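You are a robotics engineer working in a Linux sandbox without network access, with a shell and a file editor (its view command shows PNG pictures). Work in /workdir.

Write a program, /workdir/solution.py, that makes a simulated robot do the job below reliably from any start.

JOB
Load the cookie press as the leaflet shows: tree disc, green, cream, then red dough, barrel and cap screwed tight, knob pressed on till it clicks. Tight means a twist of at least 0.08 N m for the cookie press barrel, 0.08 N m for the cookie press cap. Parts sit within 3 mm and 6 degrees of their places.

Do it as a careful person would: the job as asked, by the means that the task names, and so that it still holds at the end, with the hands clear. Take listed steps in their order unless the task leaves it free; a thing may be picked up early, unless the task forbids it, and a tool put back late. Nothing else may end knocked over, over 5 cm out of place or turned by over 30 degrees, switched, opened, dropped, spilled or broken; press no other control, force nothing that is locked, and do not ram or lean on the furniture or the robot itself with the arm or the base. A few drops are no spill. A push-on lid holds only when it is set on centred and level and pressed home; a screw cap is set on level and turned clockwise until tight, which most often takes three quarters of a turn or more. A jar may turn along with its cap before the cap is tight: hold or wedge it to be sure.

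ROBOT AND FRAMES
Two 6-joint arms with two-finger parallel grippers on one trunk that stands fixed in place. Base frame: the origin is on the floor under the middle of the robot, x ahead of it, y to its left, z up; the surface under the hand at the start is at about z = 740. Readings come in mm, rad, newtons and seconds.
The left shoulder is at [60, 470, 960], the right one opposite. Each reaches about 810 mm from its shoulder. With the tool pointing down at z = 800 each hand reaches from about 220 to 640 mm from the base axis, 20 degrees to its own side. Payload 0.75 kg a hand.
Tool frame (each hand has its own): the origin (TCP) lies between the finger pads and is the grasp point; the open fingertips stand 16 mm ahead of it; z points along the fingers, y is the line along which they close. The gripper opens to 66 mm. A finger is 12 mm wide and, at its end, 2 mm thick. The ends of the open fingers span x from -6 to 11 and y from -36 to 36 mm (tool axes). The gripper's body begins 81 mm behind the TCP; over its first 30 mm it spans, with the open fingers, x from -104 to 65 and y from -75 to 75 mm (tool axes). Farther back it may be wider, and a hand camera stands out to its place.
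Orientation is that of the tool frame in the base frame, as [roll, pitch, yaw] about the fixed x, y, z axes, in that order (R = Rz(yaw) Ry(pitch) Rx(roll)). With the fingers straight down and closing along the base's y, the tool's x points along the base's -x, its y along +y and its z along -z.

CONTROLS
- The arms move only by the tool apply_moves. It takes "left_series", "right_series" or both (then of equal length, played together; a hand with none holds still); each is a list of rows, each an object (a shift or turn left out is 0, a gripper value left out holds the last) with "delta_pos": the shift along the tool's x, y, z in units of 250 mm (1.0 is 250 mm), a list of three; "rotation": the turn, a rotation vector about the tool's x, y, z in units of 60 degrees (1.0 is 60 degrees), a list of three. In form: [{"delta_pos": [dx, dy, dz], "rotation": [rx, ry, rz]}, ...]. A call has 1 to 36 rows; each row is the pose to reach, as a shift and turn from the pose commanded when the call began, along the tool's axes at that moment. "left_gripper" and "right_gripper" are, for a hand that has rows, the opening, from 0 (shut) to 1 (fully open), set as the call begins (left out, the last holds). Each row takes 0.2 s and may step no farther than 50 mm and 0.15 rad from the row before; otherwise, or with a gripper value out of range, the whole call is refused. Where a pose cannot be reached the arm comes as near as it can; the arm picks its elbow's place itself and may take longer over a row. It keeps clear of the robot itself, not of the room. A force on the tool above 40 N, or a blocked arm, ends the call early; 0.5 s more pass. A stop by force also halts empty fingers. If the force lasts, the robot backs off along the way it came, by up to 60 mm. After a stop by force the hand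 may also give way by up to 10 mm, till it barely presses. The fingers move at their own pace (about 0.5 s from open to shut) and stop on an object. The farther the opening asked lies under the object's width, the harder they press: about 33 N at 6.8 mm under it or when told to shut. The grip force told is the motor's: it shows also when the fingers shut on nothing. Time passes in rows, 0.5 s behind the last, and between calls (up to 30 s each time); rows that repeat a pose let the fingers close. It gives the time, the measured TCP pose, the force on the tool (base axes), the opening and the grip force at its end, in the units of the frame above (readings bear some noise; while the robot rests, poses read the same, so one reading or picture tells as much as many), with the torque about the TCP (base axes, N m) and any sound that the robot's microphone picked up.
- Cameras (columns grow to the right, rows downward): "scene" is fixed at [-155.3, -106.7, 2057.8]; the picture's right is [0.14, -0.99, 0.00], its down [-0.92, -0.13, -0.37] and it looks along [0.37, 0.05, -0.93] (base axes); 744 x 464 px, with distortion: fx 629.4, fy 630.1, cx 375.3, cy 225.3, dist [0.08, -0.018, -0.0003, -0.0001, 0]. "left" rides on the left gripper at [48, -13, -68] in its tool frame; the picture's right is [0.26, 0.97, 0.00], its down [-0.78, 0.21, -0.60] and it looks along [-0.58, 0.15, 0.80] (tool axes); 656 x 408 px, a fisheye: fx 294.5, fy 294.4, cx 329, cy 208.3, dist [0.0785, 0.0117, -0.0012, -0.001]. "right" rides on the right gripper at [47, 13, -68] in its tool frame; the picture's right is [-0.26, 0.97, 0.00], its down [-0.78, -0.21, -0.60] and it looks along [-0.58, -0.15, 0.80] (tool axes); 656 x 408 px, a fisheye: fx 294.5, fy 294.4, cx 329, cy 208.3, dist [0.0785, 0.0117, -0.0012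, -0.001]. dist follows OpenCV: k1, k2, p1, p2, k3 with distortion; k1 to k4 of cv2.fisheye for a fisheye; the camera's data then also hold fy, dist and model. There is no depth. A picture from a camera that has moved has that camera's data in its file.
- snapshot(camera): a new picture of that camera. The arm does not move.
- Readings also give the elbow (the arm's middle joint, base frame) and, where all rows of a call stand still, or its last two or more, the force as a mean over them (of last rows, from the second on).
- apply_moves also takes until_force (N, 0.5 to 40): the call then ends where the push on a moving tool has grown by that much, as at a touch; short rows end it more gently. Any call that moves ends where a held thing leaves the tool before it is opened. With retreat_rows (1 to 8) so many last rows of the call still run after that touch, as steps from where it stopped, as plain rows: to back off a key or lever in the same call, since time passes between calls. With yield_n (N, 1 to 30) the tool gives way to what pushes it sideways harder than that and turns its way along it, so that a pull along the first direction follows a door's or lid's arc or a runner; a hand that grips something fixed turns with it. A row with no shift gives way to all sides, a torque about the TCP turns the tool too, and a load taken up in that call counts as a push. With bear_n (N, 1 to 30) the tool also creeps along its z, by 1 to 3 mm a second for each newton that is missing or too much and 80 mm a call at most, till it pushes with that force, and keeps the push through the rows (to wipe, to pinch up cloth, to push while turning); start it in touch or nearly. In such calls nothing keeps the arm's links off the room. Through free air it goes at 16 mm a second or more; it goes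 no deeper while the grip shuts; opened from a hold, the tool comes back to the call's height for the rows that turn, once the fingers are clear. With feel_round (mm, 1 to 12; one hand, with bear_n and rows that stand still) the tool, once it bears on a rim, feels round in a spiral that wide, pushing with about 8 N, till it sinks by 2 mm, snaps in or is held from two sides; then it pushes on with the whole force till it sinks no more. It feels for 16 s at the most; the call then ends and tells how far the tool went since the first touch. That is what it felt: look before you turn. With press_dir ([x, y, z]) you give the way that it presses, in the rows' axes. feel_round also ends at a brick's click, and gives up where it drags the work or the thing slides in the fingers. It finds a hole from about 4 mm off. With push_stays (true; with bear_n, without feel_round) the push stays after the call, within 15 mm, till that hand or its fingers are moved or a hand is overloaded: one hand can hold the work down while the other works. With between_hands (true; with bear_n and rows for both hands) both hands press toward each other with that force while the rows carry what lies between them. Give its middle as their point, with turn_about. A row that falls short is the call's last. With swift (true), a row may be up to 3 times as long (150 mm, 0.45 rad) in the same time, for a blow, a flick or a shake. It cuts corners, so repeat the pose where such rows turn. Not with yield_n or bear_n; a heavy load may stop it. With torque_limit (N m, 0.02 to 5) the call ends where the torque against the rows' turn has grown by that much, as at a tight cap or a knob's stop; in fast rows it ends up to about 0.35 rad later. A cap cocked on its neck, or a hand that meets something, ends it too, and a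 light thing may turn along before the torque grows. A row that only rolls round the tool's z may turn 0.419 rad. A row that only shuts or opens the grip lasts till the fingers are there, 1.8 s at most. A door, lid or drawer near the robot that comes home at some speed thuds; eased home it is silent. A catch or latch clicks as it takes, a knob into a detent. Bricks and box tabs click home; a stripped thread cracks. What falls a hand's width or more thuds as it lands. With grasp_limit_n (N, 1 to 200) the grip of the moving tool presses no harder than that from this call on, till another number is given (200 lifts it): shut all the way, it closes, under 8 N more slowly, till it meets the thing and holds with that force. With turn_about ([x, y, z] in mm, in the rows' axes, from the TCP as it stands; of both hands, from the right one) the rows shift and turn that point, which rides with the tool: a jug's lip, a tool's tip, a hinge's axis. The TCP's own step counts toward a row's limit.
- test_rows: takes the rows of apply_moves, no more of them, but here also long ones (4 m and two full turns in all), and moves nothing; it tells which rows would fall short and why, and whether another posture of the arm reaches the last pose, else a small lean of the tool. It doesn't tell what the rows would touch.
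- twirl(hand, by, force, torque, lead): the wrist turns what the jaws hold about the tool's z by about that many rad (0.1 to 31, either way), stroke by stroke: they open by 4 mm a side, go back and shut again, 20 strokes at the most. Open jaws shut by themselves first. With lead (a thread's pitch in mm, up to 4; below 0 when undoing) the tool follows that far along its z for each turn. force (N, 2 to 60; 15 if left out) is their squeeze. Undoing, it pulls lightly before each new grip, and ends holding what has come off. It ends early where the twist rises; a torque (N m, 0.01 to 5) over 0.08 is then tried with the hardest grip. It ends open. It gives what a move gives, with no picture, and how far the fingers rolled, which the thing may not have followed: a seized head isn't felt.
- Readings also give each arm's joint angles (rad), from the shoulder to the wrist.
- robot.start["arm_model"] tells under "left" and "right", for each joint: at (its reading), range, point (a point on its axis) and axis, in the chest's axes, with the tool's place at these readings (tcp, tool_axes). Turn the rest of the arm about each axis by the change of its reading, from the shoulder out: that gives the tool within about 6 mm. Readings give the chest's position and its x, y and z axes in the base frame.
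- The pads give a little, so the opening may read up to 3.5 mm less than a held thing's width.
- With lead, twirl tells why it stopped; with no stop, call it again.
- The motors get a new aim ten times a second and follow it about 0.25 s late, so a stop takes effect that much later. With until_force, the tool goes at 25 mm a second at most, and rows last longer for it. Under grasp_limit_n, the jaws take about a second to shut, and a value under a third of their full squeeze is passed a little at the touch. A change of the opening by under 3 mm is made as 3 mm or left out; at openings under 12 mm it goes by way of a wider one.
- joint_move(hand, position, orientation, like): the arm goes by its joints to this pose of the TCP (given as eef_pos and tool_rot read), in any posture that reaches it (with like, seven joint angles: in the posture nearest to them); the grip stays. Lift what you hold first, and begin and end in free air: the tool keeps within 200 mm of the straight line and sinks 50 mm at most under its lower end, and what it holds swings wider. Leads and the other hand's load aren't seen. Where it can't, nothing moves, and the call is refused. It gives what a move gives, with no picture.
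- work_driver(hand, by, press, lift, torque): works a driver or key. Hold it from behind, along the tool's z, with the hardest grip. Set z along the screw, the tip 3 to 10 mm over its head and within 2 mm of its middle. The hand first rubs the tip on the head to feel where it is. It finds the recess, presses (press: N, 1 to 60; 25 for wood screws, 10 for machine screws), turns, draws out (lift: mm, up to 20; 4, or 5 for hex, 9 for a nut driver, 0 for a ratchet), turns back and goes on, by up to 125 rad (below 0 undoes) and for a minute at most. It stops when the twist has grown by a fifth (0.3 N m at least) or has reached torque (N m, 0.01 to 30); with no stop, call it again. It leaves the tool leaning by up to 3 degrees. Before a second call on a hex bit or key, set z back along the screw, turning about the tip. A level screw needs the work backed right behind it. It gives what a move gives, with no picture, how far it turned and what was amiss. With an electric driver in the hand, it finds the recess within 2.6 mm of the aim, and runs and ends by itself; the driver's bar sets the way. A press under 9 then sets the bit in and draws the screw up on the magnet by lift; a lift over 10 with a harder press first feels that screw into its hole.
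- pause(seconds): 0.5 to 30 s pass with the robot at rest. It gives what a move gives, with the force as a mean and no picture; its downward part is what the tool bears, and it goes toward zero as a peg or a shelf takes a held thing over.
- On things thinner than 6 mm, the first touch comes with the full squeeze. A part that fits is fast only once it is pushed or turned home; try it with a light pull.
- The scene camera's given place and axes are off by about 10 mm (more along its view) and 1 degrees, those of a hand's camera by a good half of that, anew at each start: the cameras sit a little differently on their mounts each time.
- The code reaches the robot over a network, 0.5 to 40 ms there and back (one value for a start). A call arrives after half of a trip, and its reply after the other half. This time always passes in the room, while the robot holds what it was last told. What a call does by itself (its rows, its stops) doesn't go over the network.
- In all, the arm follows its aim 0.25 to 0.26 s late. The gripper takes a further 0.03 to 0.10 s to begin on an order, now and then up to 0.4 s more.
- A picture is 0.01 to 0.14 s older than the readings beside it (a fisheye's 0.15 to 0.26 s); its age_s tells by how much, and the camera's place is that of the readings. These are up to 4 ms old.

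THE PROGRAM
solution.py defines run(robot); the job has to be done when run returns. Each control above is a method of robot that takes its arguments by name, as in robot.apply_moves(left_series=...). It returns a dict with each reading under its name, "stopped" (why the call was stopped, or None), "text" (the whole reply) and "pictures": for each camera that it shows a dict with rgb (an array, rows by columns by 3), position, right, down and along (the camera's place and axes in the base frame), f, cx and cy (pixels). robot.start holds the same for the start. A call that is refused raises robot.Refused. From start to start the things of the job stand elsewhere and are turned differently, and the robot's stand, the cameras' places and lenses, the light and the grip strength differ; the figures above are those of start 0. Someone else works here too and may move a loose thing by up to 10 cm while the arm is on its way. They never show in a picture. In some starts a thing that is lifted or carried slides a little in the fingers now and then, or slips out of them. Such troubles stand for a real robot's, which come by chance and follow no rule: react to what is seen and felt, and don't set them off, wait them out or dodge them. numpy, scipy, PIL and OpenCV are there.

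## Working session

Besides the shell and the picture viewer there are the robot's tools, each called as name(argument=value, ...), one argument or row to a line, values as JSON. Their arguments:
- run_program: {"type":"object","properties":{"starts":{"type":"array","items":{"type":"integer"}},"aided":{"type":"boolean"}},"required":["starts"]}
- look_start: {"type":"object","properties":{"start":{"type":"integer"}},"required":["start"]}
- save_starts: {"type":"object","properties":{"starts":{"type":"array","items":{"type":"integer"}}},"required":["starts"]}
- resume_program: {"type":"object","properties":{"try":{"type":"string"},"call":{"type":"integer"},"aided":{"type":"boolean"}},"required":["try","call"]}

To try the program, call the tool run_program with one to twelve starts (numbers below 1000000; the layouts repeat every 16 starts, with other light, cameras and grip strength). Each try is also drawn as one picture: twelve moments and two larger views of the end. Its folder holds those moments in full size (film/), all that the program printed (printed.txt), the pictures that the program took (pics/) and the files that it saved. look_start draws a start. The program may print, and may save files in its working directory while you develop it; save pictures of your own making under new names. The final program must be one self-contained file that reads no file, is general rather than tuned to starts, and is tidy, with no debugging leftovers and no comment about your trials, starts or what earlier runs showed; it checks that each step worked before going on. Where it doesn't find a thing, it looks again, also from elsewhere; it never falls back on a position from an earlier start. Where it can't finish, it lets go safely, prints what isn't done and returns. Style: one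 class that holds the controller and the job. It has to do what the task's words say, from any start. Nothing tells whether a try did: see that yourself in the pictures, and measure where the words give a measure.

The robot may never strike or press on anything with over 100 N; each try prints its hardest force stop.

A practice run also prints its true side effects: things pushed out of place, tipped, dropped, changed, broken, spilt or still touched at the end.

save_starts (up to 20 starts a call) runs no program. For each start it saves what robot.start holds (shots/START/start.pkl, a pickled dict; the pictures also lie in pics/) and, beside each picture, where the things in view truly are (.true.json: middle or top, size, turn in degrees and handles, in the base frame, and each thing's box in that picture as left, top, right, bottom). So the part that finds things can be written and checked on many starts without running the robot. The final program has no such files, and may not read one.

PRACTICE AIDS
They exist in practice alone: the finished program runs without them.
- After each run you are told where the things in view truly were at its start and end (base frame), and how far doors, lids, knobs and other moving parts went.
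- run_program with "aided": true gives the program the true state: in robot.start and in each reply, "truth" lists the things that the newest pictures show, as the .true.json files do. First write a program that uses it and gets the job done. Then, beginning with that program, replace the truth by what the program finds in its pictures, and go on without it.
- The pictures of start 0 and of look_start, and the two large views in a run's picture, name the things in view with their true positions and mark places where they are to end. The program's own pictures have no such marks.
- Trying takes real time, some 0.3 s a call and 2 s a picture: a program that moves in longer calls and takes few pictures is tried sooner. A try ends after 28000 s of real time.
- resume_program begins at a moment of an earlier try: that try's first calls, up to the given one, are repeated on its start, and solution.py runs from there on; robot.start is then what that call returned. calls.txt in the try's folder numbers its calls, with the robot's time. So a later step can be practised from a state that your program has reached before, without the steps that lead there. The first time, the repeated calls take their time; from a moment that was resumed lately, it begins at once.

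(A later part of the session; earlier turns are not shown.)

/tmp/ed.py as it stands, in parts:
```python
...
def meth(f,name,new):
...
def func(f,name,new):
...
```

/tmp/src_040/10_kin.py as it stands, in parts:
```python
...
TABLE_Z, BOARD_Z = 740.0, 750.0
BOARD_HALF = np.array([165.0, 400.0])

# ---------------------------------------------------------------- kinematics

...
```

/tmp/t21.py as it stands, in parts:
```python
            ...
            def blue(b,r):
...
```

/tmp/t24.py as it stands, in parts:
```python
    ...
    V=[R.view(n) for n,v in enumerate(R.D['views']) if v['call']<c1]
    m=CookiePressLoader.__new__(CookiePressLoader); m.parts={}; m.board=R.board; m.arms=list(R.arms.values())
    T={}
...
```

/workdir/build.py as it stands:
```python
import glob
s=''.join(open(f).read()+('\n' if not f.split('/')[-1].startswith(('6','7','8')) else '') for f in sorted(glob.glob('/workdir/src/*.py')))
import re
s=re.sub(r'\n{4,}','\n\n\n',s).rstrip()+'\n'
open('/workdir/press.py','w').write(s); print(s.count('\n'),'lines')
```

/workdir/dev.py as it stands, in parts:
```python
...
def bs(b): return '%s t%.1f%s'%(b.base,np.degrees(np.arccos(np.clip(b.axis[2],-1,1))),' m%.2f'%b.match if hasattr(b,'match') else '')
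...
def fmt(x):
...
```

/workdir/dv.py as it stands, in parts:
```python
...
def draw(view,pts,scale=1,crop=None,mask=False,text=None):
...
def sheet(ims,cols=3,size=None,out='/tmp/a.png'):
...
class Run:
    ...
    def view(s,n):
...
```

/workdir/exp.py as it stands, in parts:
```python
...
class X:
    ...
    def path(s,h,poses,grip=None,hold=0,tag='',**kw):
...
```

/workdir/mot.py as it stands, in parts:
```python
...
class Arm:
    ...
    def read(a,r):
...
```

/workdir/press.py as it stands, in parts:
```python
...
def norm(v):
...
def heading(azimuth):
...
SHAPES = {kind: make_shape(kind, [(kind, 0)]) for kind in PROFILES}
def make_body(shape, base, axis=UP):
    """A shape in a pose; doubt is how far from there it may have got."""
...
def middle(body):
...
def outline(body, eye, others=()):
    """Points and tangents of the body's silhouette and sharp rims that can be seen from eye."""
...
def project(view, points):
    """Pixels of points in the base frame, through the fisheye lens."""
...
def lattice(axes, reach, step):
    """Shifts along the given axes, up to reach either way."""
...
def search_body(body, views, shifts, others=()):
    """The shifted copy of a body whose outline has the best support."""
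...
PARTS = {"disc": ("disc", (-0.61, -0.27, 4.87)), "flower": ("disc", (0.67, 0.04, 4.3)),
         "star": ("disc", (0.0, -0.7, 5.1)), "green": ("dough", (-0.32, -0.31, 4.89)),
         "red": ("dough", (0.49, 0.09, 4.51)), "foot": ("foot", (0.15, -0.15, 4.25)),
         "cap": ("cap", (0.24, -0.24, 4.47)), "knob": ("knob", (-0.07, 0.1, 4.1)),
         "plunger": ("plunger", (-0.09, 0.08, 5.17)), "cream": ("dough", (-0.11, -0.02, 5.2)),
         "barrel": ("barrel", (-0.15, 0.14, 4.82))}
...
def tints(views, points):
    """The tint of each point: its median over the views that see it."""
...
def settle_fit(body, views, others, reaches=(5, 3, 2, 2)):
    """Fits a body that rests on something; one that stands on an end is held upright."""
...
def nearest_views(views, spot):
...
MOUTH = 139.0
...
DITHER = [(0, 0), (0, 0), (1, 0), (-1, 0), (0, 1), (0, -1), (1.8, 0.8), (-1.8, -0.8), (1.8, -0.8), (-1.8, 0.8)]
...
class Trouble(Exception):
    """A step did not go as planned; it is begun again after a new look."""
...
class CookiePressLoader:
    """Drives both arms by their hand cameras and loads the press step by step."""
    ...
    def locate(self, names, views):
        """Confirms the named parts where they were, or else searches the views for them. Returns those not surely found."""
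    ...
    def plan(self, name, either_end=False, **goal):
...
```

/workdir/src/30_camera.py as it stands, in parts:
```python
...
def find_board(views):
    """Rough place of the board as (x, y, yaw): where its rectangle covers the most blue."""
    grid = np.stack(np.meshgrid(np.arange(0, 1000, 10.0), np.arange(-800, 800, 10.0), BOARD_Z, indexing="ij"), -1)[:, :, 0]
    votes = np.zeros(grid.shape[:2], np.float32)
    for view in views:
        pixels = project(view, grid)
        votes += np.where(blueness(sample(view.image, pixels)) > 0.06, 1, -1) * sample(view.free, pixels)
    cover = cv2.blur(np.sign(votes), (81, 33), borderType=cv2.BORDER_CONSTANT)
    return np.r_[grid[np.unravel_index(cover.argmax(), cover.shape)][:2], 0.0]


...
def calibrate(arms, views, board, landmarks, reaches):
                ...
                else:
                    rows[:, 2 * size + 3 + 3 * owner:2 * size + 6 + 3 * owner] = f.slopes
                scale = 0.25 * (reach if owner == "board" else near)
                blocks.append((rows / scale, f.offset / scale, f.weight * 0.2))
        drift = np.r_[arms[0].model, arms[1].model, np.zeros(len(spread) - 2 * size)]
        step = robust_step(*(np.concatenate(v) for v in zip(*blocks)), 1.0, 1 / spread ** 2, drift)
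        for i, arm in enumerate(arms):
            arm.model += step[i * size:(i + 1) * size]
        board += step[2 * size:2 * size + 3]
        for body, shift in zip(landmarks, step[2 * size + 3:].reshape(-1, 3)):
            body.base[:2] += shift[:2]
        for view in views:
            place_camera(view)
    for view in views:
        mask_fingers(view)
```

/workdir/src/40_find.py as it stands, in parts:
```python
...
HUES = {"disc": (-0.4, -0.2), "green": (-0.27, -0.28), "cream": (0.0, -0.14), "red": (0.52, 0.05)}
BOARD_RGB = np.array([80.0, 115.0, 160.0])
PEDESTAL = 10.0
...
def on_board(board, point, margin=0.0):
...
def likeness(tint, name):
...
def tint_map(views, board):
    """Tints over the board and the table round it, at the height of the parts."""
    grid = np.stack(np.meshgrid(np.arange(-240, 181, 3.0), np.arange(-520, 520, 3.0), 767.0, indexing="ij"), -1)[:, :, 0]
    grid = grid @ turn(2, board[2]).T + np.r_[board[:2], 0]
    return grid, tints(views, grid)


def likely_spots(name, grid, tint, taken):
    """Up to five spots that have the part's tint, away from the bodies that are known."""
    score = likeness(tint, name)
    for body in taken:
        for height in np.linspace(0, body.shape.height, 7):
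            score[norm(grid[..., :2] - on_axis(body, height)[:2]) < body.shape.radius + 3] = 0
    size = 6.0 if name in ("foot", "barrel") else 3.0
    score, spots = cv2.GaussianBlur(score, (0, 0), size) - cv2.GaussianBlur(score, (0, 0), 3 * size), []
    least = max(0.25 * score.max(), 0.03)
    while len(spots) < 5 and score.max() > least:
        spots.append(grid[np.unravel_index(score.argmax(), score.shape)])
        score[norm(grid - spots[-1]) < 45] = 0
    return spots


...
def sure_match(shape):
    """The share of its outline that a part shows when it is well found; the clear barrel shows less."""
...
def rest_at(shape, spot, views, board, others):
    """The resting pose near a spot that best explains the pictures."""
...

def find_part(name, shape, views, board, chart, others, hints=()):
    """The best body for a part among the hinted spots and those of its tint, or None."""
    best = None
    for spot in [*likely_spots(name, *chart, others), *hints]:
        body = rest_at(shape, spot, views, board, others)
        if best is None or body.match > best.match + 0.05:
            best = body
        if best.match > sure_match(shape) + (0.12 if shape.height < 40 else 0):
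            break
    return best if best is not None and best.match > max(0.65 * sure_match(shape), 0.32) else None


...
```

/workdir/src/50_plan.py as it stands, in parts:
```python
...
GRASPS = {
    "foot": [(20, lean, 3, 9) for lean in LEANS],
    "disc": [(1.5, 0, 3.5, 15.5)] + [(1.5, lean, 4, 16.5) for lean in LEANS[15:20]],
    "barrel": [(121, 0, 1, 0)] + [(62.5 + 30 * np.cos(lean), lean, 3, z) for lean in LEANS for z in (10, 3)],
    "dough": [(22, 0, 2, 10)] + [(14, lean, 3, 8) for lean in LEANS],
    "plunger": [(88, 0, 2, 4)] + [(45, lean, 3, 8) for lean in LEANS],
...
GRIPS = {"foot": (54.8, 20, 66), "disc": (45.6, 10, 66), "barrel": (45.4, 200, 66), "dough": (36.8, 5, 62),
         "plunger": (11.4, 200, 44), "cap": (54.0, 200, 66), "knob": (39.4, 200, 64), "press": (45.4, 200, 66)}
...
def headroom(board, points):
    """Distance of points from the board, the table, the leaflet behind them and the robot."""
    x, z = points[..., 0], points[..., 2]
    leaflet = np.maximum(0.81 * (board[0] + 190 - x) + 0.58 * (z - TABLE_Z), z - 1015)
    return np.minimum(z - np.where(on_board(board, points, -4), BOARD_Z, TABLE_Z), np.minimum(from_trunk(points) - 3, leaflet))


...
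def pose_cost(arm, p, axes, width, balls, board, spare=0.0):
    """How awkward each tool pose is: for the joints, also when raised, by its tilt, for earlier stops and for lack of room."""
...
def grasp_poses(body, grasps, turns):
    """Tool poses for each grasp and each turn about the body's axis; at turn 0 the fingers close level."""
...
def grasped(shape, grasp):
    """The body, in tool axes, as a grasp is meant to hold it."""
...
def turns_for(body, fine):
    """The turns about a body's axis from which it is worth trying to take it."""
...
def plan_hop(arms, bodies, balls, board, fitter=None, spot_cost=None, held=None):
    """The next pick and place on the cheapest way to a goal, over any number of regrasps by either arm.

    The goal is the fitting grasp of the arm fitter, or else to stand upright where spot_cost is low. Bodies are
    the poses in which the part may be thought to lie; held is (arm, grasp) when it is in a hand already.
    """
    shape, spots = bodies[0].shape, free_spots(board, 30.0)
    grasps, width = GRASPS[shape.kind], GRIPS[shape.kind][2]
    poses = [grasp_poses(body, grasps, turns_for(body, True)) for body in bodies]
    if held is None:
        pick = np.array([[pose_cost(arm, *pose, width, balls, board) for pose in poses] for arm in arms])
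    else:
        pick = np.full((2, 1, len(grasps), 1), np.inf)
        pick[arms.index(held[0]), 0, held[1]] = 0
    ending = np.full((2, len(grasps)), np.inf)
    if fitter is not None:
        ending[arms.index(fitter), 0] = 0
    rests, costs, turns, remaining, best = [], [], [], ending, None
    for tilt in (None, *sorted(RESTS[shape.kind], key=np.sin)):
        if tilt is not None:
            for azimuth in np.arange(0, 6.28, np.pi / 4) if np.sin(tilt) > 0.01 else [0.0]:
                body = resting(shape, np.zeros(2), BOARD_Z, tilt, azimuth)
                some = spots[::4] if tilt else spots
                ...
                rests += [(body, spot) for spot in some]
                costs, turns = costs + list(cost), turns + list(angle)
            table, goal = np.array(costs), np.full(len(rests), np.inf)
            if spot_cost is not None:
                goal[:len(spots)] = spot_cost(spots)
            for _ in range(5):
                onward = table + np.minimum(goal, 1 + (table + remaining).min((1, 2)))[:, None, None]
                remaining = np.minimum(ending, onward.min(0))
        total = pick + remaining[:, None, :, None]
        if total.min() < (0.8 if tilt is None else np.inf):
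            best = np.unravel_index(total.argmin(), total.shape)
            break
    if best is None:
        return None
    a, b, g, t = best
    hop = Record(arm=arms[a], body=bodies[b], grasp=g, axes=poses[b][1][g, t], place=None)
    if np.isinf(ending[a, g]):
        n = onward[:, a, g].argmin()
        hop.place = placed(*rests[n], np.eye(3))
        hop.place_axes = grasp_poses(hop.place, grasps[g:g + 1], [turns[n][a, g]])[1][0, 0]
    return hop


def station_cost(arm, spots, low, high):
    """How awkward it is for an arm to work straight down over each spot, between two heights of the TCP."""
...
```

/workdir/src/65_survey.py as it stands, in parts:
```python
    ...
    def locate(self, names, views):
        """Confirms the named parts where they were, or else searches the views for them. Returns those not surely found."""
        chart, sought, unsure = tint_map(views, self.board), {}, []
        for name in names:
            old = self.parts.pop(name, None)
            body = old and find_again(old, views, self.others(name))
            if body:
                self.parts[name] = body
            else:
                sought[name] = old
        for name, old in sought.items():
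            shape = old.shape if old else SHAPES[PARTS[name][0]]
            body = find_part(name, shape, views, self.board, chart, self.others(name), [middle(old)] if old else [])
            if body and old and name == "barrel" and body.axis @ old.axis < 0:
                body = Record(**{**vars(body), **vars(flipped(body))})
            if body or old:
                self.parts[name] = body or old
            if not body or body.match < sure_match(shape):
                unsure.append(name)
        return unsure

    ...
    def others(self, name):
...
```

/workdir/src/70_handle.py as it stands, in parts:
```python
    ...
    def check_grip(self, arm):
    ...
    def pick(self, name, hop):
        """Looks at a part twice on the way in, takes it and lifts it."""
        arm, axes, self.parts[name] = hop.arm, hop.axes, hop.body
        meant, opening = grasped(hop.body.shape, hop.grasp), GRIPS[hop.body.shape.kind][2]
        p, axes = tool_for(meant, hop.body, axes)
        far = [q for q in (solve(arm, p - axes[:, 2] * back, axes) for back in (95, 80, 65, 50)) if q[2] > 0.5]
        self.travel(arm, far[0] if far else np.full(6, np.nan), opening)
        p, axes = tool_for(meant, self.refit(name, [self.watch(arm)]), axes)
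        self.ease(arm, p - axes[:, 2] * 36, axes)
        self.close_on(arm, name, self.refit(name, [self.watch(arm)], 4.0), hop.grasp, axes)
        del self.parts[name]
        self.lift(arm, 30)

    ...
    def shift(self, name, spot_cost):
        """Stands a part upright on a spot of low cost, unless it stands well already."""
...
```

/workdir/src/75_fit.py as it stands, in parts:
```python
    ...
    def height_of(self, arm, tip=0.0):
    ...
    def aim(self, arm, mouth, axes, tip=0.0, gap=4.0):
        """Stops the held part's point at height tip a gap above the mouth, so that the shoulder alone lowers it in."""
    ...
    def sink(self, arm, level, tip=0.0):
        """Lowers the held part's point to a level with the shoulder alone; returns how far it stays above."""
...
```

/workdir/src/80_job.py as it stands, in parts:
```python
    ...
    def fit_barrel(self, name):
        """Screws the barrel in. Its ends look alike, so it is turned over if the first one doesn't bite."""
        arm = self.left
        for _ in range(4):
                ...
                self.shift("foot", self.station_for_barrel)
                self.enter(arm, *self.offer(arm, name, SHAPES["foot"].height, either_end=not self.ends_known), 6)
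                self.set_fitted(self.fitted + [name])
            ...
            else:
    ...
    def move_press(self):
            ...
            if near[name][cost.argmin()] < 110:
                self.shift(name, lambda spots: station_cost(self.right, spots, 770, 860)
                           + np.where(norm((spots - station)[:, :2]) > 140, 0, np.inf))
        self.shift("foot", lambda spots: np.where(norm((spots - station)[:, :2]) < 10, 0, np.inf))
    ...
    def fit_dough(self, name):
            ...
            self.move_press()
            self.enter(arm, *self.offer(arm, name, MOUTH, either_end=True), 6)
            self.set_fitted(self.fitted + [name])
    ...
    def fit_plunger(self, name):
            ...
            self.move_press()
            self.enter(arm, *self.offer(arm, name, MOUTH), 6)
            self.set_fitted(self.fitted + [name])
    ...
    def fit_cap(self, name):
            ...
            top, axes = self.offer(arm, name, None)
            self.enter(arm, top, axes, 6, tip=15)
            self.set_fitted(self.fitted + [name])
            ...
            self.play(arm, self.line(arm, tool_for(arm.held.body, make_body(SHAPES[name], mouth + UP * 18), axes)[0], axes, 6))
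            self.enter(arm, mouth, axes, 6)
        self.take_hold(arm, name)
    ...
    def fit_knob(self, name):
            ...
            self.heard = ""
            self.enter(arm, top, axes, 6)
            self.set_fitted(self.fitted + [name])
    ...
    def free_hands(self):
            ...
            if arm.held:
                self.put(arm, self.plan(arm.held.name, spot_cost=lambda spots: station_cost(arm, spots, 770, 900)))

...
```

```bash
cd /workdir && cat > /tmp/e6.py <<'EOF'
import sys; sys.path.insert(0,'/tmp'); from ed import *
sub('30_camera.py','''"""Rough place of the board as (x, y, yaw): where its rectangle covers the most blue."""''','''"""Rough place of the board, where its rectangle covers the most blue: x, y, yaw, and how far behind it the leaflet begins."""''')
sub('30_camera.py','cover.shape)][:2], 0.0]','cover.shape)][:2], 0.0, LEAFLET_BEHIND]')
sub('30_camera.py','board += step[2 * size:2 * size + 3]','board[:3] += step[2 * size:2 * size + 3]')
sub('10_kin.py','''BOARD_HALF = np.array([165.0, 400.0])
''','''BOARD_HALF = np.array([165.0, 400.0])
LEAFLET_BEHIND = 190.0  # the least distance from the board's middle to the foot of the leaning leaflet
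''')
sub('50_plan.py','board[0] + 190 - x','board[0] + board[3] - x')
sub('50_plan.py','''    grasps, width = GRASPS[shape.kind], GRIPS[shape.kind][2]
    poses = [grasp_poses(body, grasps, turns_for(body, True)) for body in bodies]
    if held is None:
        pick = np.array([[pose_cost(arm, *pose, width, balls, board) for pose in poses] for arm in arms])
    else:
        pick = np.full((2, 1, len(grasps), 1), np.inf)
        pick[arms.index(held[0]), 0, held[1]] = 0
''','''    grasps, (width, _, opening) = GRASPS[shape.kind], GRIPS[shape.kind]
    poses = [grasp_poses(body, grasps, turns_for(body, True)) for body in bodies]
    # As a last resort the hand comes with a narrow opening, and nearer to the leaflet than is sure to be free.
    ways = [(opening, 0, 0.0)] + [(min(width + 11, opening), 14 * i, 1.5 + i) for i in range(5)]
    if held is None:
        picks = np.array([[[pose_cost(arm, *pose, gape, balls, board + [0, 0, 0, nearer]) + toll for pose in poses]
                           for arm in arms] for gape, nearer, toll in ways])
    else:
        picks = np.full((1, 2, 1, len(grasps), 1), np.inf)
        picks[0, arms.index(held[0]), 0, held[1]] = 0
''')
sub('50_plan.py','total = pick + remaining','total = picks.min(0) + remaining')
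sub('50_plan.py','''axes=poses[b][1][g, t], place=None)
''','''axes=poses[b][1][g, t], place=None,
                 opening=ways[picks[:, a, b, g, t].argmin()][0])
''')
sub('70_handle.py','''        meant, opening = grasped(hop.body.shape, hop.grasp), GRIPS[hop.body.shape.kind][2]
''','''        meant = grasped(hop.body.shape, hop.grasp)
''')
sub('70_handle.py','np.full(6, np.nan), opening)','np.full(6, np.nan), hop.opening)')
sub('80_job.py','''                self.shift(name, lambda spots: station_cost(self.right, spots, 770, 860)
''','''                self.shift(name, lambda spots: np.minimum(station_cost(self.right, spots, 770, 860), 1.5)
''')
sub('80_job.py','spot_cost=lambda spots: station_cost(arm, spots, 770, 900)','spot_cost=lambda spots: np.minimum(station_cost(arm, spots, 770, 900), 1.5)')
meth('75_fit.py','enter','''
    def enter(self, arm, mouth, axes, tip=0.0):
        """Lowers the held part 6 mm into a mouth, trying a little to each side where it lands on the rim."""
        for x, y in DITHER:
            self.aim(arm, mouth + axes @ [x, y, 0], axes, tip)
            short = self.sink(arm, mouth[2] - 6, tip)
            if short < 3.5 or (short < 5 and self.sink(arm, mouth[2] + short - 11, tip) < 2.5):
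                return
            self.sink(arm, mouth[2] + 8, tip)
            self.check_grip(arm)
        raise Trouble("the %s doesn't go in" % arm.held.name)
''')
s=open('/workdir/src/80_job.py').read()
s=s.replace('either_end=not self.ends_known), 6)','either_end=not self.ends_known))').replace('either_end=True), 6)','either_end=True))').replace('name, MOUTH), 6)','name, MOUTH))').replace('axes, 6, tip=15','axes, tip=15').replace('self.enter(arm, mouth, axes, 6)','self.enter(arm, mouth, axes)').replace('self.enter(arm, top, axes, 6)','self.enter(arm, top, axes)')
open('/workdir/src/80_job.py','w').write(s)
EOF
python3 /tmp/e6.py; python3 build.py; grep -n 'self.enter' src/80_job.py; for n in fit_dough fit_plunger fit_cap fit_knob; do echo $n; cat runs/04[56]*/log.txt | awk -v n=$n '/> fit_/{on=index($0,"> " n)} on&&/> enter/{printf "| "} on&&/= sink/{printf "%.1f ", $NF}'; echo; done
```

```text
1811 lines
26:                self.enter(arm, *self.offer(arm, name, SHAPES["foot"].height, either_end=not self.ends_known))
69:            self.enter(arm, *self.offer(arm, name, MOUTH, either_end=True))
79:            self.enter(arm, *self.offer(arm, name, MOUTH))
90:            self.enter(arm, top, axes, tip=15)
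94:            self.enter(arm, mouth, axes)
129:            self.enter(arm, top, axes)
fit_dough
| 2.2 | 2.0 | 1.3 | 0.9 | -0.4 | 0.7 | 0.2 | 3.2 | -0.2 | 3.6 1.3 | 2.0 | 2.3 | -0.9 | 0.0 | 1.2 | 1.9 | 4.3 2.1 | 1.4 | 2.8 | -1.1 | -0.6 | -0.4 | 0.1 | -0.9 | 1.7 | -0.1 | 0.0 | -0.2 | 1.2 | 1.3 | 0.7 | 0.1 | -0.1 | 0.4 | 0.8 | 2.1 | -0.9 | 1.5 | 3.3 | 1.6 | 3.0 | 4.0 1.4 | 0.9 | 0.6 | -0.2 | 2.5 | 0.2 | 1.4 | 4.2 0.0 | 1.1 | 1.8 | 1.3 | 0.6 | 1.6 
fit_plunger
| 2.5 | 0.1 | 0.5 | 4.7 0.1 | 5.8 0.8 | 1.8 | -1.3 | 1.5 | 0.5 | 1.6 | 0.8 | 0.9 | 0.7 | 2.4 | 0.7 | 4.3 1.6 | 3.2 | 0.6 
fit_cap
| -0.2 | 0.5 | 3.5 | 4.0 2.1 | 2.9 | 0.6 | 2.0 | 1.3 | -1.6 | -0.6 | 3.7 0.0 | 1.9 | 2.2 | 0.8 | 0.4 | -0.4 | 1.2 | 1.2 | 0.0 | 2.7 | 1.4 | -0.0 | 0.3 | 1.0 | 1.6 | 1.6 | 1.2 | 1.2 | 0.1 | 2.2 | 4.0 0.7 | 1.8 | 1.4 | 0.7 | 0.8 | -0.5 
fit_knob
| 1.5 0.2 | 0.3 -0.1 | 0.7 -3.0 | 1.9 0.6 | -0.8 1.1 | 0.3 -0.3 | -1.5 1.1 | 0.1 -0.1 | 0.7 3.5 | -0.5 2.2 | 1.6 -0.8 | -0.8 1.9 | 0.9 2.6 | 1.6 -0.2 | 4.8 0.9 -1.9 | 0.8 1.2 | 5.9 6.2 2.5 -0.7 | 1.6 -0.9 
```

```bash
cd /workdir && cat > /tmp/e7.py <<'EOF'
import sys; sys.path.insert(0,'/tmp'); from ed import *
sub('75_fit.py','''            if short < 3.5 or (short < 5 and self.sink(arm, mouth[2] + short - 11, tip) < 2.5):
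                return
            self.sink(arm, mouth[2] + 8, tip)
''','''            if short < 3.5 or (short < 5 and self.sink(arm, self.height_of(arm, tip) - 3.5, tip) < 1.7):
                return
            self.sink(arm, mouth[2] + 12, tip)
''')
EOF
python3 /tmp/e7.py; python3 build.py; cat > /tmp/t25.py <<'EOF'
from dv import *
import dev
for d,k in (('runs/046_start93','barrel'),):
    R=Run(d); L=open(d+'/log.txt').read(); import re
    V=[R.view(n) for n in range(39,56)]
    m=CookiePressLoader.__new__(CookiePressLoader); m.parts={}; m.board=np.r_[R.board,190]; m.arms=list(R.arms.values()); m.pedestals=[]
    for a in m.arms: a.held=None
    print(m.locate([n for n in PARTS if n!='disc'],V)); print({n:dev.bs(b) for n,b in m.parts.items()}, m.board)
    t0=time.time(); h=m.plan('barrel',True,fitter=m.arms[0]); print(dev.fmt(h),h.opening,h.axes.round(2),time.time()-t0)
    b=m.parts['barrel']
    for dx in (10,20,30,40):
        m.parts['barrel']=make_body(b.shape,b.base+[dx,0,0],b.axis)
        try: h=m.plan('barrel',True,fitter=m.arms[0]); print(dx,dev.fmt(h),h.opening,h.axes[:,2].round(2))
        except Blocked: print(dx,'blocked')
    sheet([draw(v,[outline(b,v.eye)[0]]) for v in (R.view(35),R.view(37))],2)
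EOF
./py /tmp/t25.py
```

```text
1811 lines
['barrel']
{'flower': '[331.5 212.  760.5] t0.0 m0.83', 'star': '[329.4 382.6 760.9] t0.1 m0.86', 'green': '[ 267.2 -127.3  750. ] t0.0 m0.77', 'red': '[ 400.6 -350.6  750.3] t33.7 m0.79', 'foot': '[363.2  17.2 749.5] t0.1 m0.70', 'cap': '[ 467.4 -256.4  750.1] t0.1 m0.65', 'knob': '[526.4 375.8 750.9] t0.0 m0.66', 'plunger': '[469.  209.6 751.3] t0.1 m0.81', 'cream': '[ 319.9 -332.3  750.6] t0.0 m0.75'} [403.8  52.1   0.  190. ]Traceback (most recent call last):
  File "/tmp/t25.py", line 9, in <module>
    t0=time.time(); h=m.plan('barrel',True,fitter=m.arms[0]); print(dev.fmt(h),h.opening,h.axes.round(2),time.time()-t0)
                      ~~~~~~^^^^^^^^^^^^^^^^^^^^^^^^^^^^^^^^
  File "/workdir/press.py", line 1310, in plan
    body = placed(holder.held.body, *tool_pose(holder)) if holder else self.parts[name]
                                                                       ~~~~~~~~~~^^^^^^
KeyError: 'barrel'
```

```bash
cd /workdir && cat > /tmp/t25.py <<'EOF'
from dv import *
import dev
R=Run('runs/046_start93')
V=[R.view(n) for n in range(35,56)]
T={}
for v in V: T.update(v.truth)
t=T['barrel']; print(t); a=heading(np.radians(t['yaw']-90)); b=make_body(SHAPES['barrel'],np.array(t['centre'])+[2,-3,0]-a*62.5,a)
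N=nearest_views(V,middle(b)); print([v.n for v in N])
f=settle_fit(search_body(b,N,lattice(np.eye(3),(8,8,0),1.)),N,[]); print(dev.bs(f))
for g in R.fits:
    if g['result'].shape.kind=='barrel' and 35<=g['views'][0]<56: print(g['who'],g['views'],middle(g['result']),g['result'].axis,'%.2f'%g['match'])
sheet([draw(v,[outline(f,v.eye)[0]],2,(*project(v,middle(f)),260,200)) for v in N],3)
EOF
./py /tmp/t25.py; grep -n 'locate\|plan barrel' runs/046_start93/log.txt | cut -c1-140 | head
```

```text
{'name': 'cookie press barrel', 'centre': [593.0, 107.0, 763.0], 'size': [46.0, 45.0, 125.0], 'yaw': -5.0, 'tilt': 90, 'foot_top_z': [737.0, 789.0]}
[35, 36, 42, 37, 38, 51]
[601.5 167.  765.3] t90.4 m0.43
settle_fit/find_again [35, 38, 36, 37] [623.7  97.7 773.5] [0.4 0.9 0. ] 0.26
settle_fit/rest_at [35, 38, 36, 37] [598.9 105.3 763.6] [0. 1. 0.] 0.36
settle_fit/rest_at [35, 38, 36, 37] [591.5 105.6 761.9] [-0.1  1.  -0. ] 0.32
settle_fit/rest_at [35, 38, 36, 37] [590.7  62.6 812.5] [ 0. -0.  1.] 0.22
settle_fit/rest_at [35, 38, 36, 37] [590.7  62.6 812.3] [-0.  0. -1.] 0.22
settle_fit/rest_at [35, 37, 38, 36] [ 323.3 -323.8  772.4] [-1.   0.1  0. ] 0.32
settle_fit/rest_at [35, 37, 38, 36] [ 352.9 -301.1  772.5] [-0.7  0.7 -0. ] 0.21
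settle_fit/rest_at [35, 37, 38, 36] [ 362.3 -328.6  812.4] [-0. -0.  1.] 0.32
settle_fit/rest_at [35, 37, 38, 36] [ 362.2 -328.6  812.4] [ 0.  0. -1.] 0.31
settle_fit/rest_at [38, 36, 37, 35] [295.4 341.2 772.8] [-0.6  0.8  0.1] 0.29
settle_fit/rest_at [38, 36, 37, 35] [332.  305.6 773. ] [ 0.  1. -0.] 0.23
settle_fit/rest_at [38, 36, 37, 35] [336.1 304.4 812.3] [-0.  0.  1.] 0.22
settle_fit/rest_at [38, 36, 37, 35] [336.  304.6 812.4] [ 0. -0. -1.] 0.22
settle_fit/rest_at [38, 36, 37, 35] [352.9 425.1 772.7] [ 0.3  1.  -0. ] 0.26
settle_fit/rest_at [38, 36, 37, 35] [343.9 423.4 772.7] [ 0.2  1.  -0.1] 0.32
settle_fit/rest_at [38, 36, 37, 35] [371.1 444.9 802.4] [-0.  0.  1.] 0.21
settle_fit/rest_at [38, 36, 37, 35] [372.2 432.1 812.4] [ 0. -0. -1.] 0.16
settle_fit/rest_at [37, 38, 36, 35] [532.7 449.5 760.4] [ 0.  1. -0.] 0.28
settle_fit/rest_at [37, 38, 36, 35] [537.9 450.3 761. ] [0.2 1.  0. ] 0.24
settle_fit/rest_at [37, 38, 36, 35] [535.9 403.3 802.5] [0. 0. 1.] 0.13
settle_fit/rest_at [37, 38, 36, 35] [543.3 412.8 802.5] [-0.  0. -1.] 0.15
settle_fit/rest_at [35, 38, 36, 37] [581.1 110.8 771. ] [0.6 0.8 0. ] 0.23
settle_fit/rest_at [35, 38, 36, 37] [578.1 149.9 761.7] [ 0.3  1.  -0.1] 0.22
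settle_fit/rest_at [35, 38, 36, 37] [540.7  95.1 812.8] [0. 0. 1.] 0.13
settle_fit/rest_at [35, 38, 36, 37] [540.8  95.1 812.7] [-0. -0. -1.] 0.13
settle_fit/find_again [42, 51, 45, 40, 54, 48] [596.4 104.5 764.9] [ 0.1  1.  -0. ] 0.46
2:  58  117.4    = locate {'disc': ('disc', (-0.61, -0.27, 4.87)), 'flower': ('disc', (0.67, 0.04, 4.3)), 'star': ('disc', (0.0, -0.7, 5.1))
51:  91  182.5    = plan barrel True -> hop(left g23 lean-60 -> [430.4 322.4 750. ] t0.0) 
67: 114  220.3      = locate [barrel] [v35,v36,v37,v38] -> [barrel] 
69: 152  333.6        = locate [flower,star,green,red] [v39,v40,v41,v42] -> [] 
76: 159  350.7    ! plan barrel True Blocked('there is no way to take the barrel')
81: 198  447.7      = locate [flower,star,green,red] [v59,v60,v61,v62] -> [] 
103: 222  487.1    ! plan barrel True Blocked('there is no way to take the barrel')
108: 261  584.6      = locate [flower,star,green,red] [v82,v83,v84,v85] -> [] 
130: 285  623.2    ! plan barrel True Blocked('there is no way to take the barrel')
135: 324  719.8      = locate [flower,star,green,red] [v105,v106,v107,v108] -> [] 
```

View /tmp/a.png

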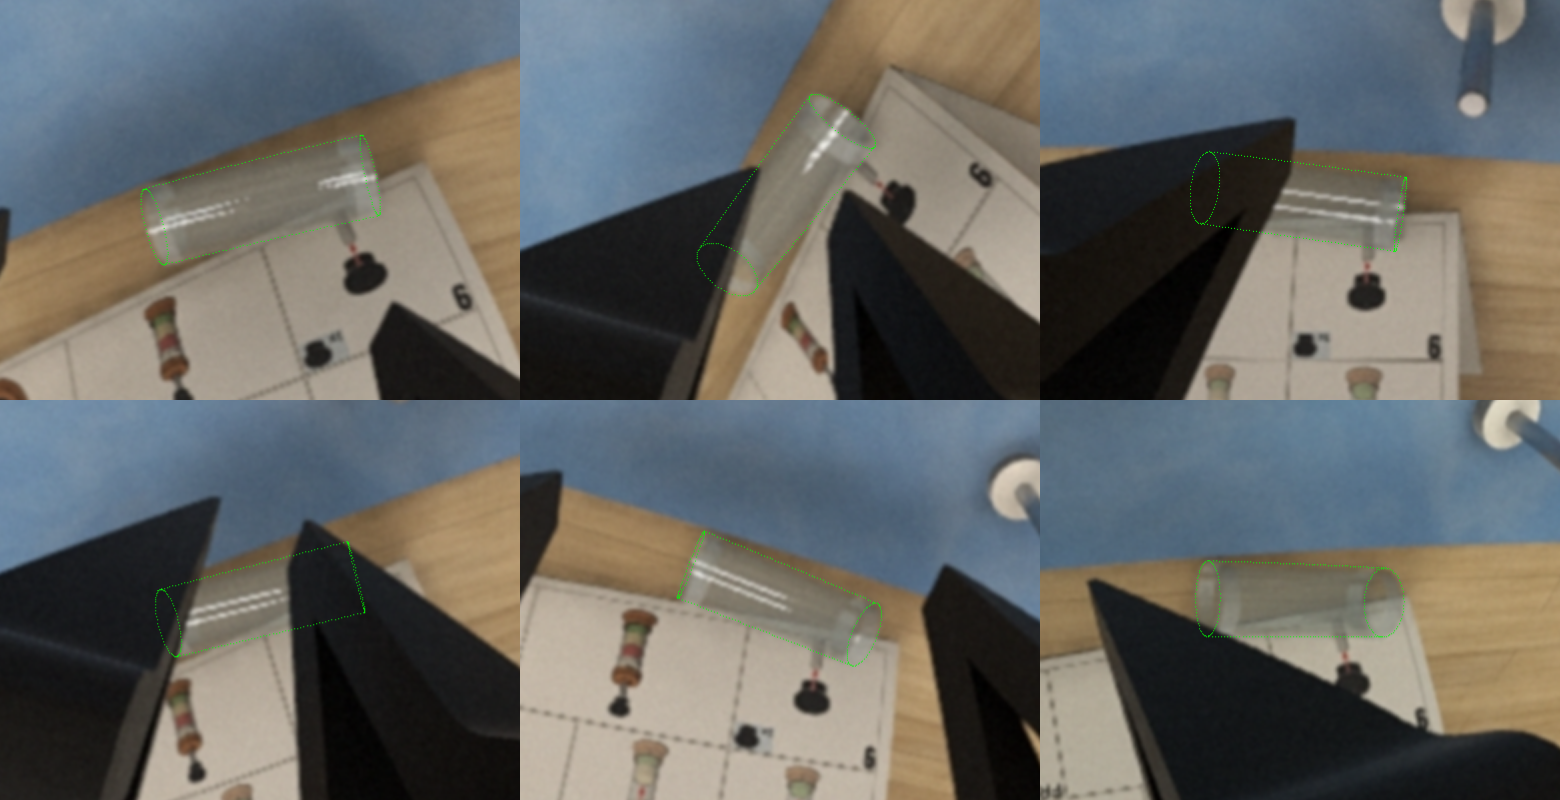

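```bash
cd /workdir && cat > /tmp/t26.py <<'EOF'
from dv import *
np.set_printoptions(precision=2)
R=Run('runs/046_start93')
for V in ([R.view(n) for n in range(35,39)],[R.view(n) for n in range(39,56)]):
    for x in range(560,650,10):
        print(x,*[np.median(tints(V,np.array([[x,y,767.] for y in ys])),0) for ys in (range(60,150,5),range(-80,20,5),range(260,330,5))])
EOF
./py /tmp/t26.py
```

```text
560 [-0.04  0.07  4.51] [-0.03  0.09  4.73] [ 0.05 -0.13  4.81]
570 [-0.02 -0.04  4.6 ] [ 0.05 -0.15  4.82] [ 0.05 -0.15  4.89]
580 [-0.06  0.01  4.71] [ 0.05 -0.16  4.85] [ 0.05 -0.16  4.91]
590 [-0.09  0.07  4.91] [ 0.06 -0.17  4.82] [ 0.05 -0.16  4.86]
600 [-0.07  0.03  4.8 ] [ 0.06 -0.17  4.82] [ 0.05 -0.16  4.89]
610 [-0.07  0.02  4.73] [ 0.07 -0.16  4.78] [ 0.04 -0.16  4.9 ]
620 [-0.07  0.04  4.8 ] [ 0.07 -0.16  4.7 ] [ 0.04 -0.16  4.9 ]
630 [-0.06  0.04  4.95] [-0.01 -0.03  4.8 ] [ 0.04 -0.15  4.91]
640 [-0.06  0.05  5.04] [-0.05  0.04  4.96] [ 0.05 -0.16  4.88]
560 [ 0.01 -0.12  4.63] [ 0.05 -0.08  4.84] [ 0.04 -0.13  4.94]
570 [-0.04 -0.02  4.65] [ 0.05 -0.17  4.89] [ 0.04 -0.13  4.97]
580 [-0.06  0.01  4.72] [ 0.05 -0.18  4.89] [ 0.05 -0.15  4.97]
590 [-0.06  0.01  4.76] [ 0.05 -0.17  4.88] [ 0.05 -0.16  4.98]
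600 [-0.08  0.02  4.77] [ 0.06 -0.17  4.86] [ 0.04 -0.15  5.  ]
610 [-0.1   0.06  4.85] [ 0.07 -0.17  4.78] [ 0.04 -0.15  5.01]
620 [-0.09  0.05  4.93] [ 0.02 -0.07  4.77] [ 0.04 -0.15  5.01]
630 [-0.06  0.05  5.06] [-0.06  0.04  4.98] [ 0.05 -0.15  4.99]
640 [-0.06  0.05  5.1 ] [-0.06  0.05  5.04] [ 0.04 -0.15  4.98]
```

```bash
cd /workdir && cat > /tmp/e8.py <<'EOF'
import sys; sys.path.insert(0,'/tmp'); from ed import *
sub('40_find.py','''    score = likeness(tint, name)
''','''    score = likeness(tint, name)
    if name == "barrel":
        score = np.where(on_board(board, grid), score, likeness(tint - WOOD_BEHIND_GLASS, name))
''')
sub('40_find.py','def likely_spots(name, grid, tint, taken):','def likely_spots(name, grid, tint, board, taken):')
sub('40_find.py','likely_spots(name, *chart, others)','likely_spots(name, *chart, board, others)')
sub('40_find.py','np.arange(-240, 181, 3.0)','np.arange(-240, 208, 3.0)')
sub('40_find.py','''BOARD_RGB =''','''WOOD_BEHIND_GLASS = np.array([0.08, -0.12, -0.05])  # how the clear barrel's tint changes off the board
BOARD_RGB =''')
s=open('/workdir/src/40_find.py').read().replace('WOOD_BEHIND_GLASS','OVER_WOOD'); open('/workdir/src/40_find.py','w').write(s)
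s=open('/tmp/t24.py').read().replace("m.board=R.board","m.board=np.r_[R.board[:3],190]").replace('04[045]','04[0456]'); open('/tmp/t24.py','w').write(s)
EOF
python3 /tmp/e8.py; python3 build.py; cat > /tmp/t25.py <<'EOF'
from dv import *
import dev
for d,k in (('runs/046_start93','barrel'),):
    R=Run(d); L=open(d+'/log.txt').read(); import re
    V=[R.view(n) for n in range(39,56)]
    m=CookiePressLoader.__new__(CookiePressLoader); m.parts={}; m.board=np.r_[R.board,190]; m.arms=list(R.arms.values()); m.pedestals=[]
    for a in m.arms: a.held=None
    print(m.locate([n for n in PARTS if n!='disc'],V)); print(dev.bs(m.parts['barrel']))
    t0=time.time(); h=m.plan('barrel',True,fitter=m.arms[0]); print(dev.fmt(h),h.opening,h.axes.round(2),time.time()-t0)
    b=m.parts['barrel']
    for dx in (10,20,30,40):
        m.parts['barrel']=make_body(b.shape,b.base+[dx,0,0],b.axis)
        try: h=m.plan('barrel',True,fitter=m.arms[0]); print(dx,dev.fmt(h),h.opening,h.axes[:,2].round(2))
        except Blocked: print(dx,'blocked')
EOF
./py /tmp/t25.py;  (./py /tmp/t24.py 0 > /tmp/o0 & ./py /tmp/t24.py 1 > /tmp/o1; wait; cat /tmp/o0 /tmp/o1 | grep -v ' [0-9]s \[\] \[\]')
```

```text
1814 lines
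[]
[589.   42.6 765.5] t90.4 m0.49
hop(left g23 lean-60 -> [430.4 322.4 750. ] t0.0) 56.4 [[ 0.3  0.9  0.3]
 [ 0.8 -0.1 -0.5]
 [-0.5  0.4 -0.8]] 0.8396615982055664
10 hop(left g23 lean-60 -> [430.4 322.4 750. ] t0.0) 56.4 [ 0.3 -0.5 -0.8]
20 hop(left g51 lean80 -> [429.7 382.4 750. ] t0.0) 56.4 [ 0.5 -0.2 -0.9]
30 hop(left g23 lean-60 -> [430.4 322.4 750. ] t0.0) 56.4 [ 0.4 -0.6 -0.8]
40 hop(left g23 lean-60 -> [430.4 322.4 750. ] t0.0) 56.4 [ 0.4 -0.6 -0.8]
040_start53 23 11s [] ['barrel e3 tilt 90/90 m0.39']
040_start55 24 11s [] []
044_start58 23 20s [] []
044_start60 24 21s ['cream'] ['cream e502 tilt 93/0 m0.36']
044_start62 24 9s [] ['barrel e1 tilt 89/90 m0.39']
045_start70 24 34s [] ['barrel e4 tilt 89/90 m0.38']
045_start76 24 27s ['plunger'] ['plunger e92 tilt 98/0 m0.40']
045_start78 24 24s ['barrel'] ['barrel e4 tilt 91/90 m0.32']
046_start84 23 23s ['barrel'] ['barrel e1 tilt 89/90 m0.32']
046_start86 24 48s ['plunger'] ['plunger e355 tilt 101/0 m0.41']
040_start52 23 24s [] []
040_start54 24 41s [] []
044_start57 23 25s [] []
044_start61 23 16s [] []
045_start67 23 4s [] ['knob e3 tilt 0/0 m0.52']
045_start73 23 25s [] []
045_start77 24 12s [] []
045_start79 24 21s [] []
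046_start82 23 10s [] []
046_start90 23 10s [] []
046_start93 23 11s [] []
046_start95 24 25s [] []
```

```bash
cd /workdir && cat > /tmp/e9.py <<'EOF'
import sys; sys.path.insert(0,'/tmp'); from ed import *
func('40_find.py','find_part','''
def find_part(name, old, views, board, chart, others):
    """The best body for a part among the spots of its tint, or None.

    One that was seen before is also sought where it was, and in the strip before the leaflet, where it may have rolled.
    """
    shape, best = old.shape if old else SHAPES[PARTS[name][0]], None
    spots = likely_spots(name, *(v[:-9] for v in chart), board, others)
    if old:
        spots += [middle(old)] + likely_spots(name, *(v[-25:] for v in chart), board, others)[:2]
    for spot in spots:
        body = rest_at(shape, spot, views, board, others)
        if best is None or body.match > best.match + 0.05:
            best = body
        if best.match > sure_match(shape) + (0.12 if shape.height < 40 else 0):
            break
    return best if best is not None and best.match > max(0.65 * sure_match(shape), 0.32) else None
''')
sub('65_survey.py','''            shape = old.shape if old else SHAPES[PARTS[name][0]]
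            body = find_part(name, shape, views, self.board, chart, self.others(name), [middle(old)] if old else [])
''','''            body = find_part(name, old, views, self.board, chart, self.others(name))
''')
sub('65_survey.py','body.match < sure_match(shape):','body.match < sure_match(body.shape):')
EOF
python3 /tmp/e9.py; python3 build.py;  ./py /tmp/t25.py | head -3;  (./py /tmp/t24.py 0 > /tmp/o0 & ./py /tmp/t24.py 1 > /tmp/o1; wait; cat /tmp/o0 /tmp/o1 | grep -v ' [0-9]s \[\] \[\]'); sed -n '/= survey/,+12p' runs/046_start84/log.txt | grep 'barrel'; grep -h '^      barrel' runs/04[0-9]*/log.txt | awk '{printf "%s ", $(NF-2)}'
```

```text
1819 lines
[]
[585.5  42.5 765.1] t90.1 m0.45
hop(left g23 lean-60 -> [430.4 322.4 750. ] t0.0) 56.4 [[ 0.3  0.9  0.3]
040_start53 23 12s [] ['barrel e3 tilt 90/90 m0.39']
040_start55 24 12s [] []
044_start58 23 22s [] []
044_start60 24 13s [] []
044_start62 24 9s [] ['barrel e1 tilt 89/90 m0.39']
045_start70 24 31s [] ['barrel e4 tilt 89/90 m0.38']
045_start78 24 26s ['barrel'] ['barrel e4 tilt 91/90 m0.32']
046_start84 23 23s ['barrel'] ['barrel e1 tilt 89/90 m0.32']
046_start86 24 27s [] ['barrel e4 tilt 90/90 m0.39']
040_start52 23 10s [] []
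040_start54 24 42s [] []
044_start57 23 26s ['barrel'] ['barrel e535 tilt 88/90 m0.32']
044_start61 23 13s [] ['barrel e2 tilt 90/90 m0.38']
045_start67 23 5s [] ['knob e3 tilt 0/0 m0.52']
045_start73 23 23s [] []
045_start79 24 10s [] []
046_start90 23 10s [] []
046_start95 24 12s [] []
      barrel [567.1 117.3 770.9] t88.6 m0.36 real 164
m0.42 m0.41 m0.46 m0.43 m0.39 m0.46 m0.52 m0.58 m0.44 m0.40 m0.55 m0.56 m0.46 m0.43 m0.53 m0.44 m0.43 m0.46 m0.38 m0.50 m0.51 m0.44 m0.38 m0.44 m0.49 m0.41 m0.37 m0.47 m0.47 m0.50 m0.36 m0.40 m0.39 m0.54 m0.52 m0.50 m0.42 m0.44 m0.42 m0.54 
```

```bash
cd /workdir && cat > /tmp/e10.py <<'EOF'
import sys; sys.path.insert(0,'/tmp'); from ed import *
sub('40_find.py','''    if name == "barrel":
        score = np.where(on_board(board, grid), score, likeness(tint - OVER_WOOD, name))
''','')
sub('40_find.py','def likely_spots(name, grid, tint, board, taken):','def likely_spots(name, grid, tint, taken):')
sub('40_find.py','''    One that was seen before is also sought where it was, and in the strip before the leaflet, where it may have rolled.
''','''    One that was seen before is also sought where it was, and on the table round the board, up to the leaflet.
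''')
sub('40_find.py','''    spots = likely_spots(name, *(v[:-9] for v in chart), board, others)
    if old:
        spots += [middle(old)] + likely_spots(name, *(v[-25:] for v in chart), board, others)[:2]
''','''    grid, tint = chart
    spots = likely_spots(name, grid[:-9], tint[:-9], others)
    if old:
        beside = np.where(on_board(board, grid)[..., None], 0, tint - OVER_WOOD * (name == "barrel"))
        spots += [middle(old)] + likely_spots(name, grid, beside, others)[:3]
''')
EOF
python3 /tmp/e10.py; python3 build.py;  ./py /tmp/t25.py | head -3; cat > /tmp/t27.py <<'EOF'
from dv import *
ims=[]
for d in ('046_start84','045_start78'):
    R=Run('runs/'+d); V=[R.view(n) for n in range(23)]; T={}
    for v in V: T.update(v.truth)
    t=T['barrel']; a=heading(np.radians(t['yaw']-90)); b=make_body(SHAPES['barrel'],np.array(t['centre'])+[0,0,.7]-a*62.5,a)
    N=nearest_views(V,middle(b)); f=settle_fit(search_body(b,N,lattice(np.eye(3),(14,14,0),1.)),N,[]); print(f.match,[(v.n,v.arm.hand[0],int(norm(v.eye-middle(f))),round(settle_fit(f,[v],[]).match,2)) for v in N])
    ims+=[draw(v,[outline(f,v.eye)[0][::2]],2,(*project(v,middle(f)),150,130)) for v in N]
sheet(ims,6)
EOF
./py /tmp/t27.py
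```

```text
1819 lines
['barrel']
0.3702413895715622 [(8, 'l', 296, np.float64(0.37)), (13, 'l', 299, np.float64(0.4)), (7, 'l', 313, np.float64(0.44)), (10, 'l', 316, np.float64(0.39)), (9, 'l', 364, np.float64(0.55)), (1, 'l', 418, np.float64(0.52))]
0.368678418286618 [(13, 'l', 284, np.float64(0.33)), (8, 'l', 305, np.float64(0.42)), (7, 'l', 309, np.float64(0.42)), (10, 'l', 326, np.float64(0.41)), (6, 'l', 397, np.float64(0.56)), (9, 'l', 408, np.float64(0.39))]Traceback (most recent call last):
  File "/tmp/t25.py", line 8, in <module>
    print(m.locate([n for n in PARTS if n!='disc'],V)); print(dev.bs(m.parts['barrel']))
                                                                     ~~~~~~~^^^^^^^^^^
KeyError: 'barrel'
```

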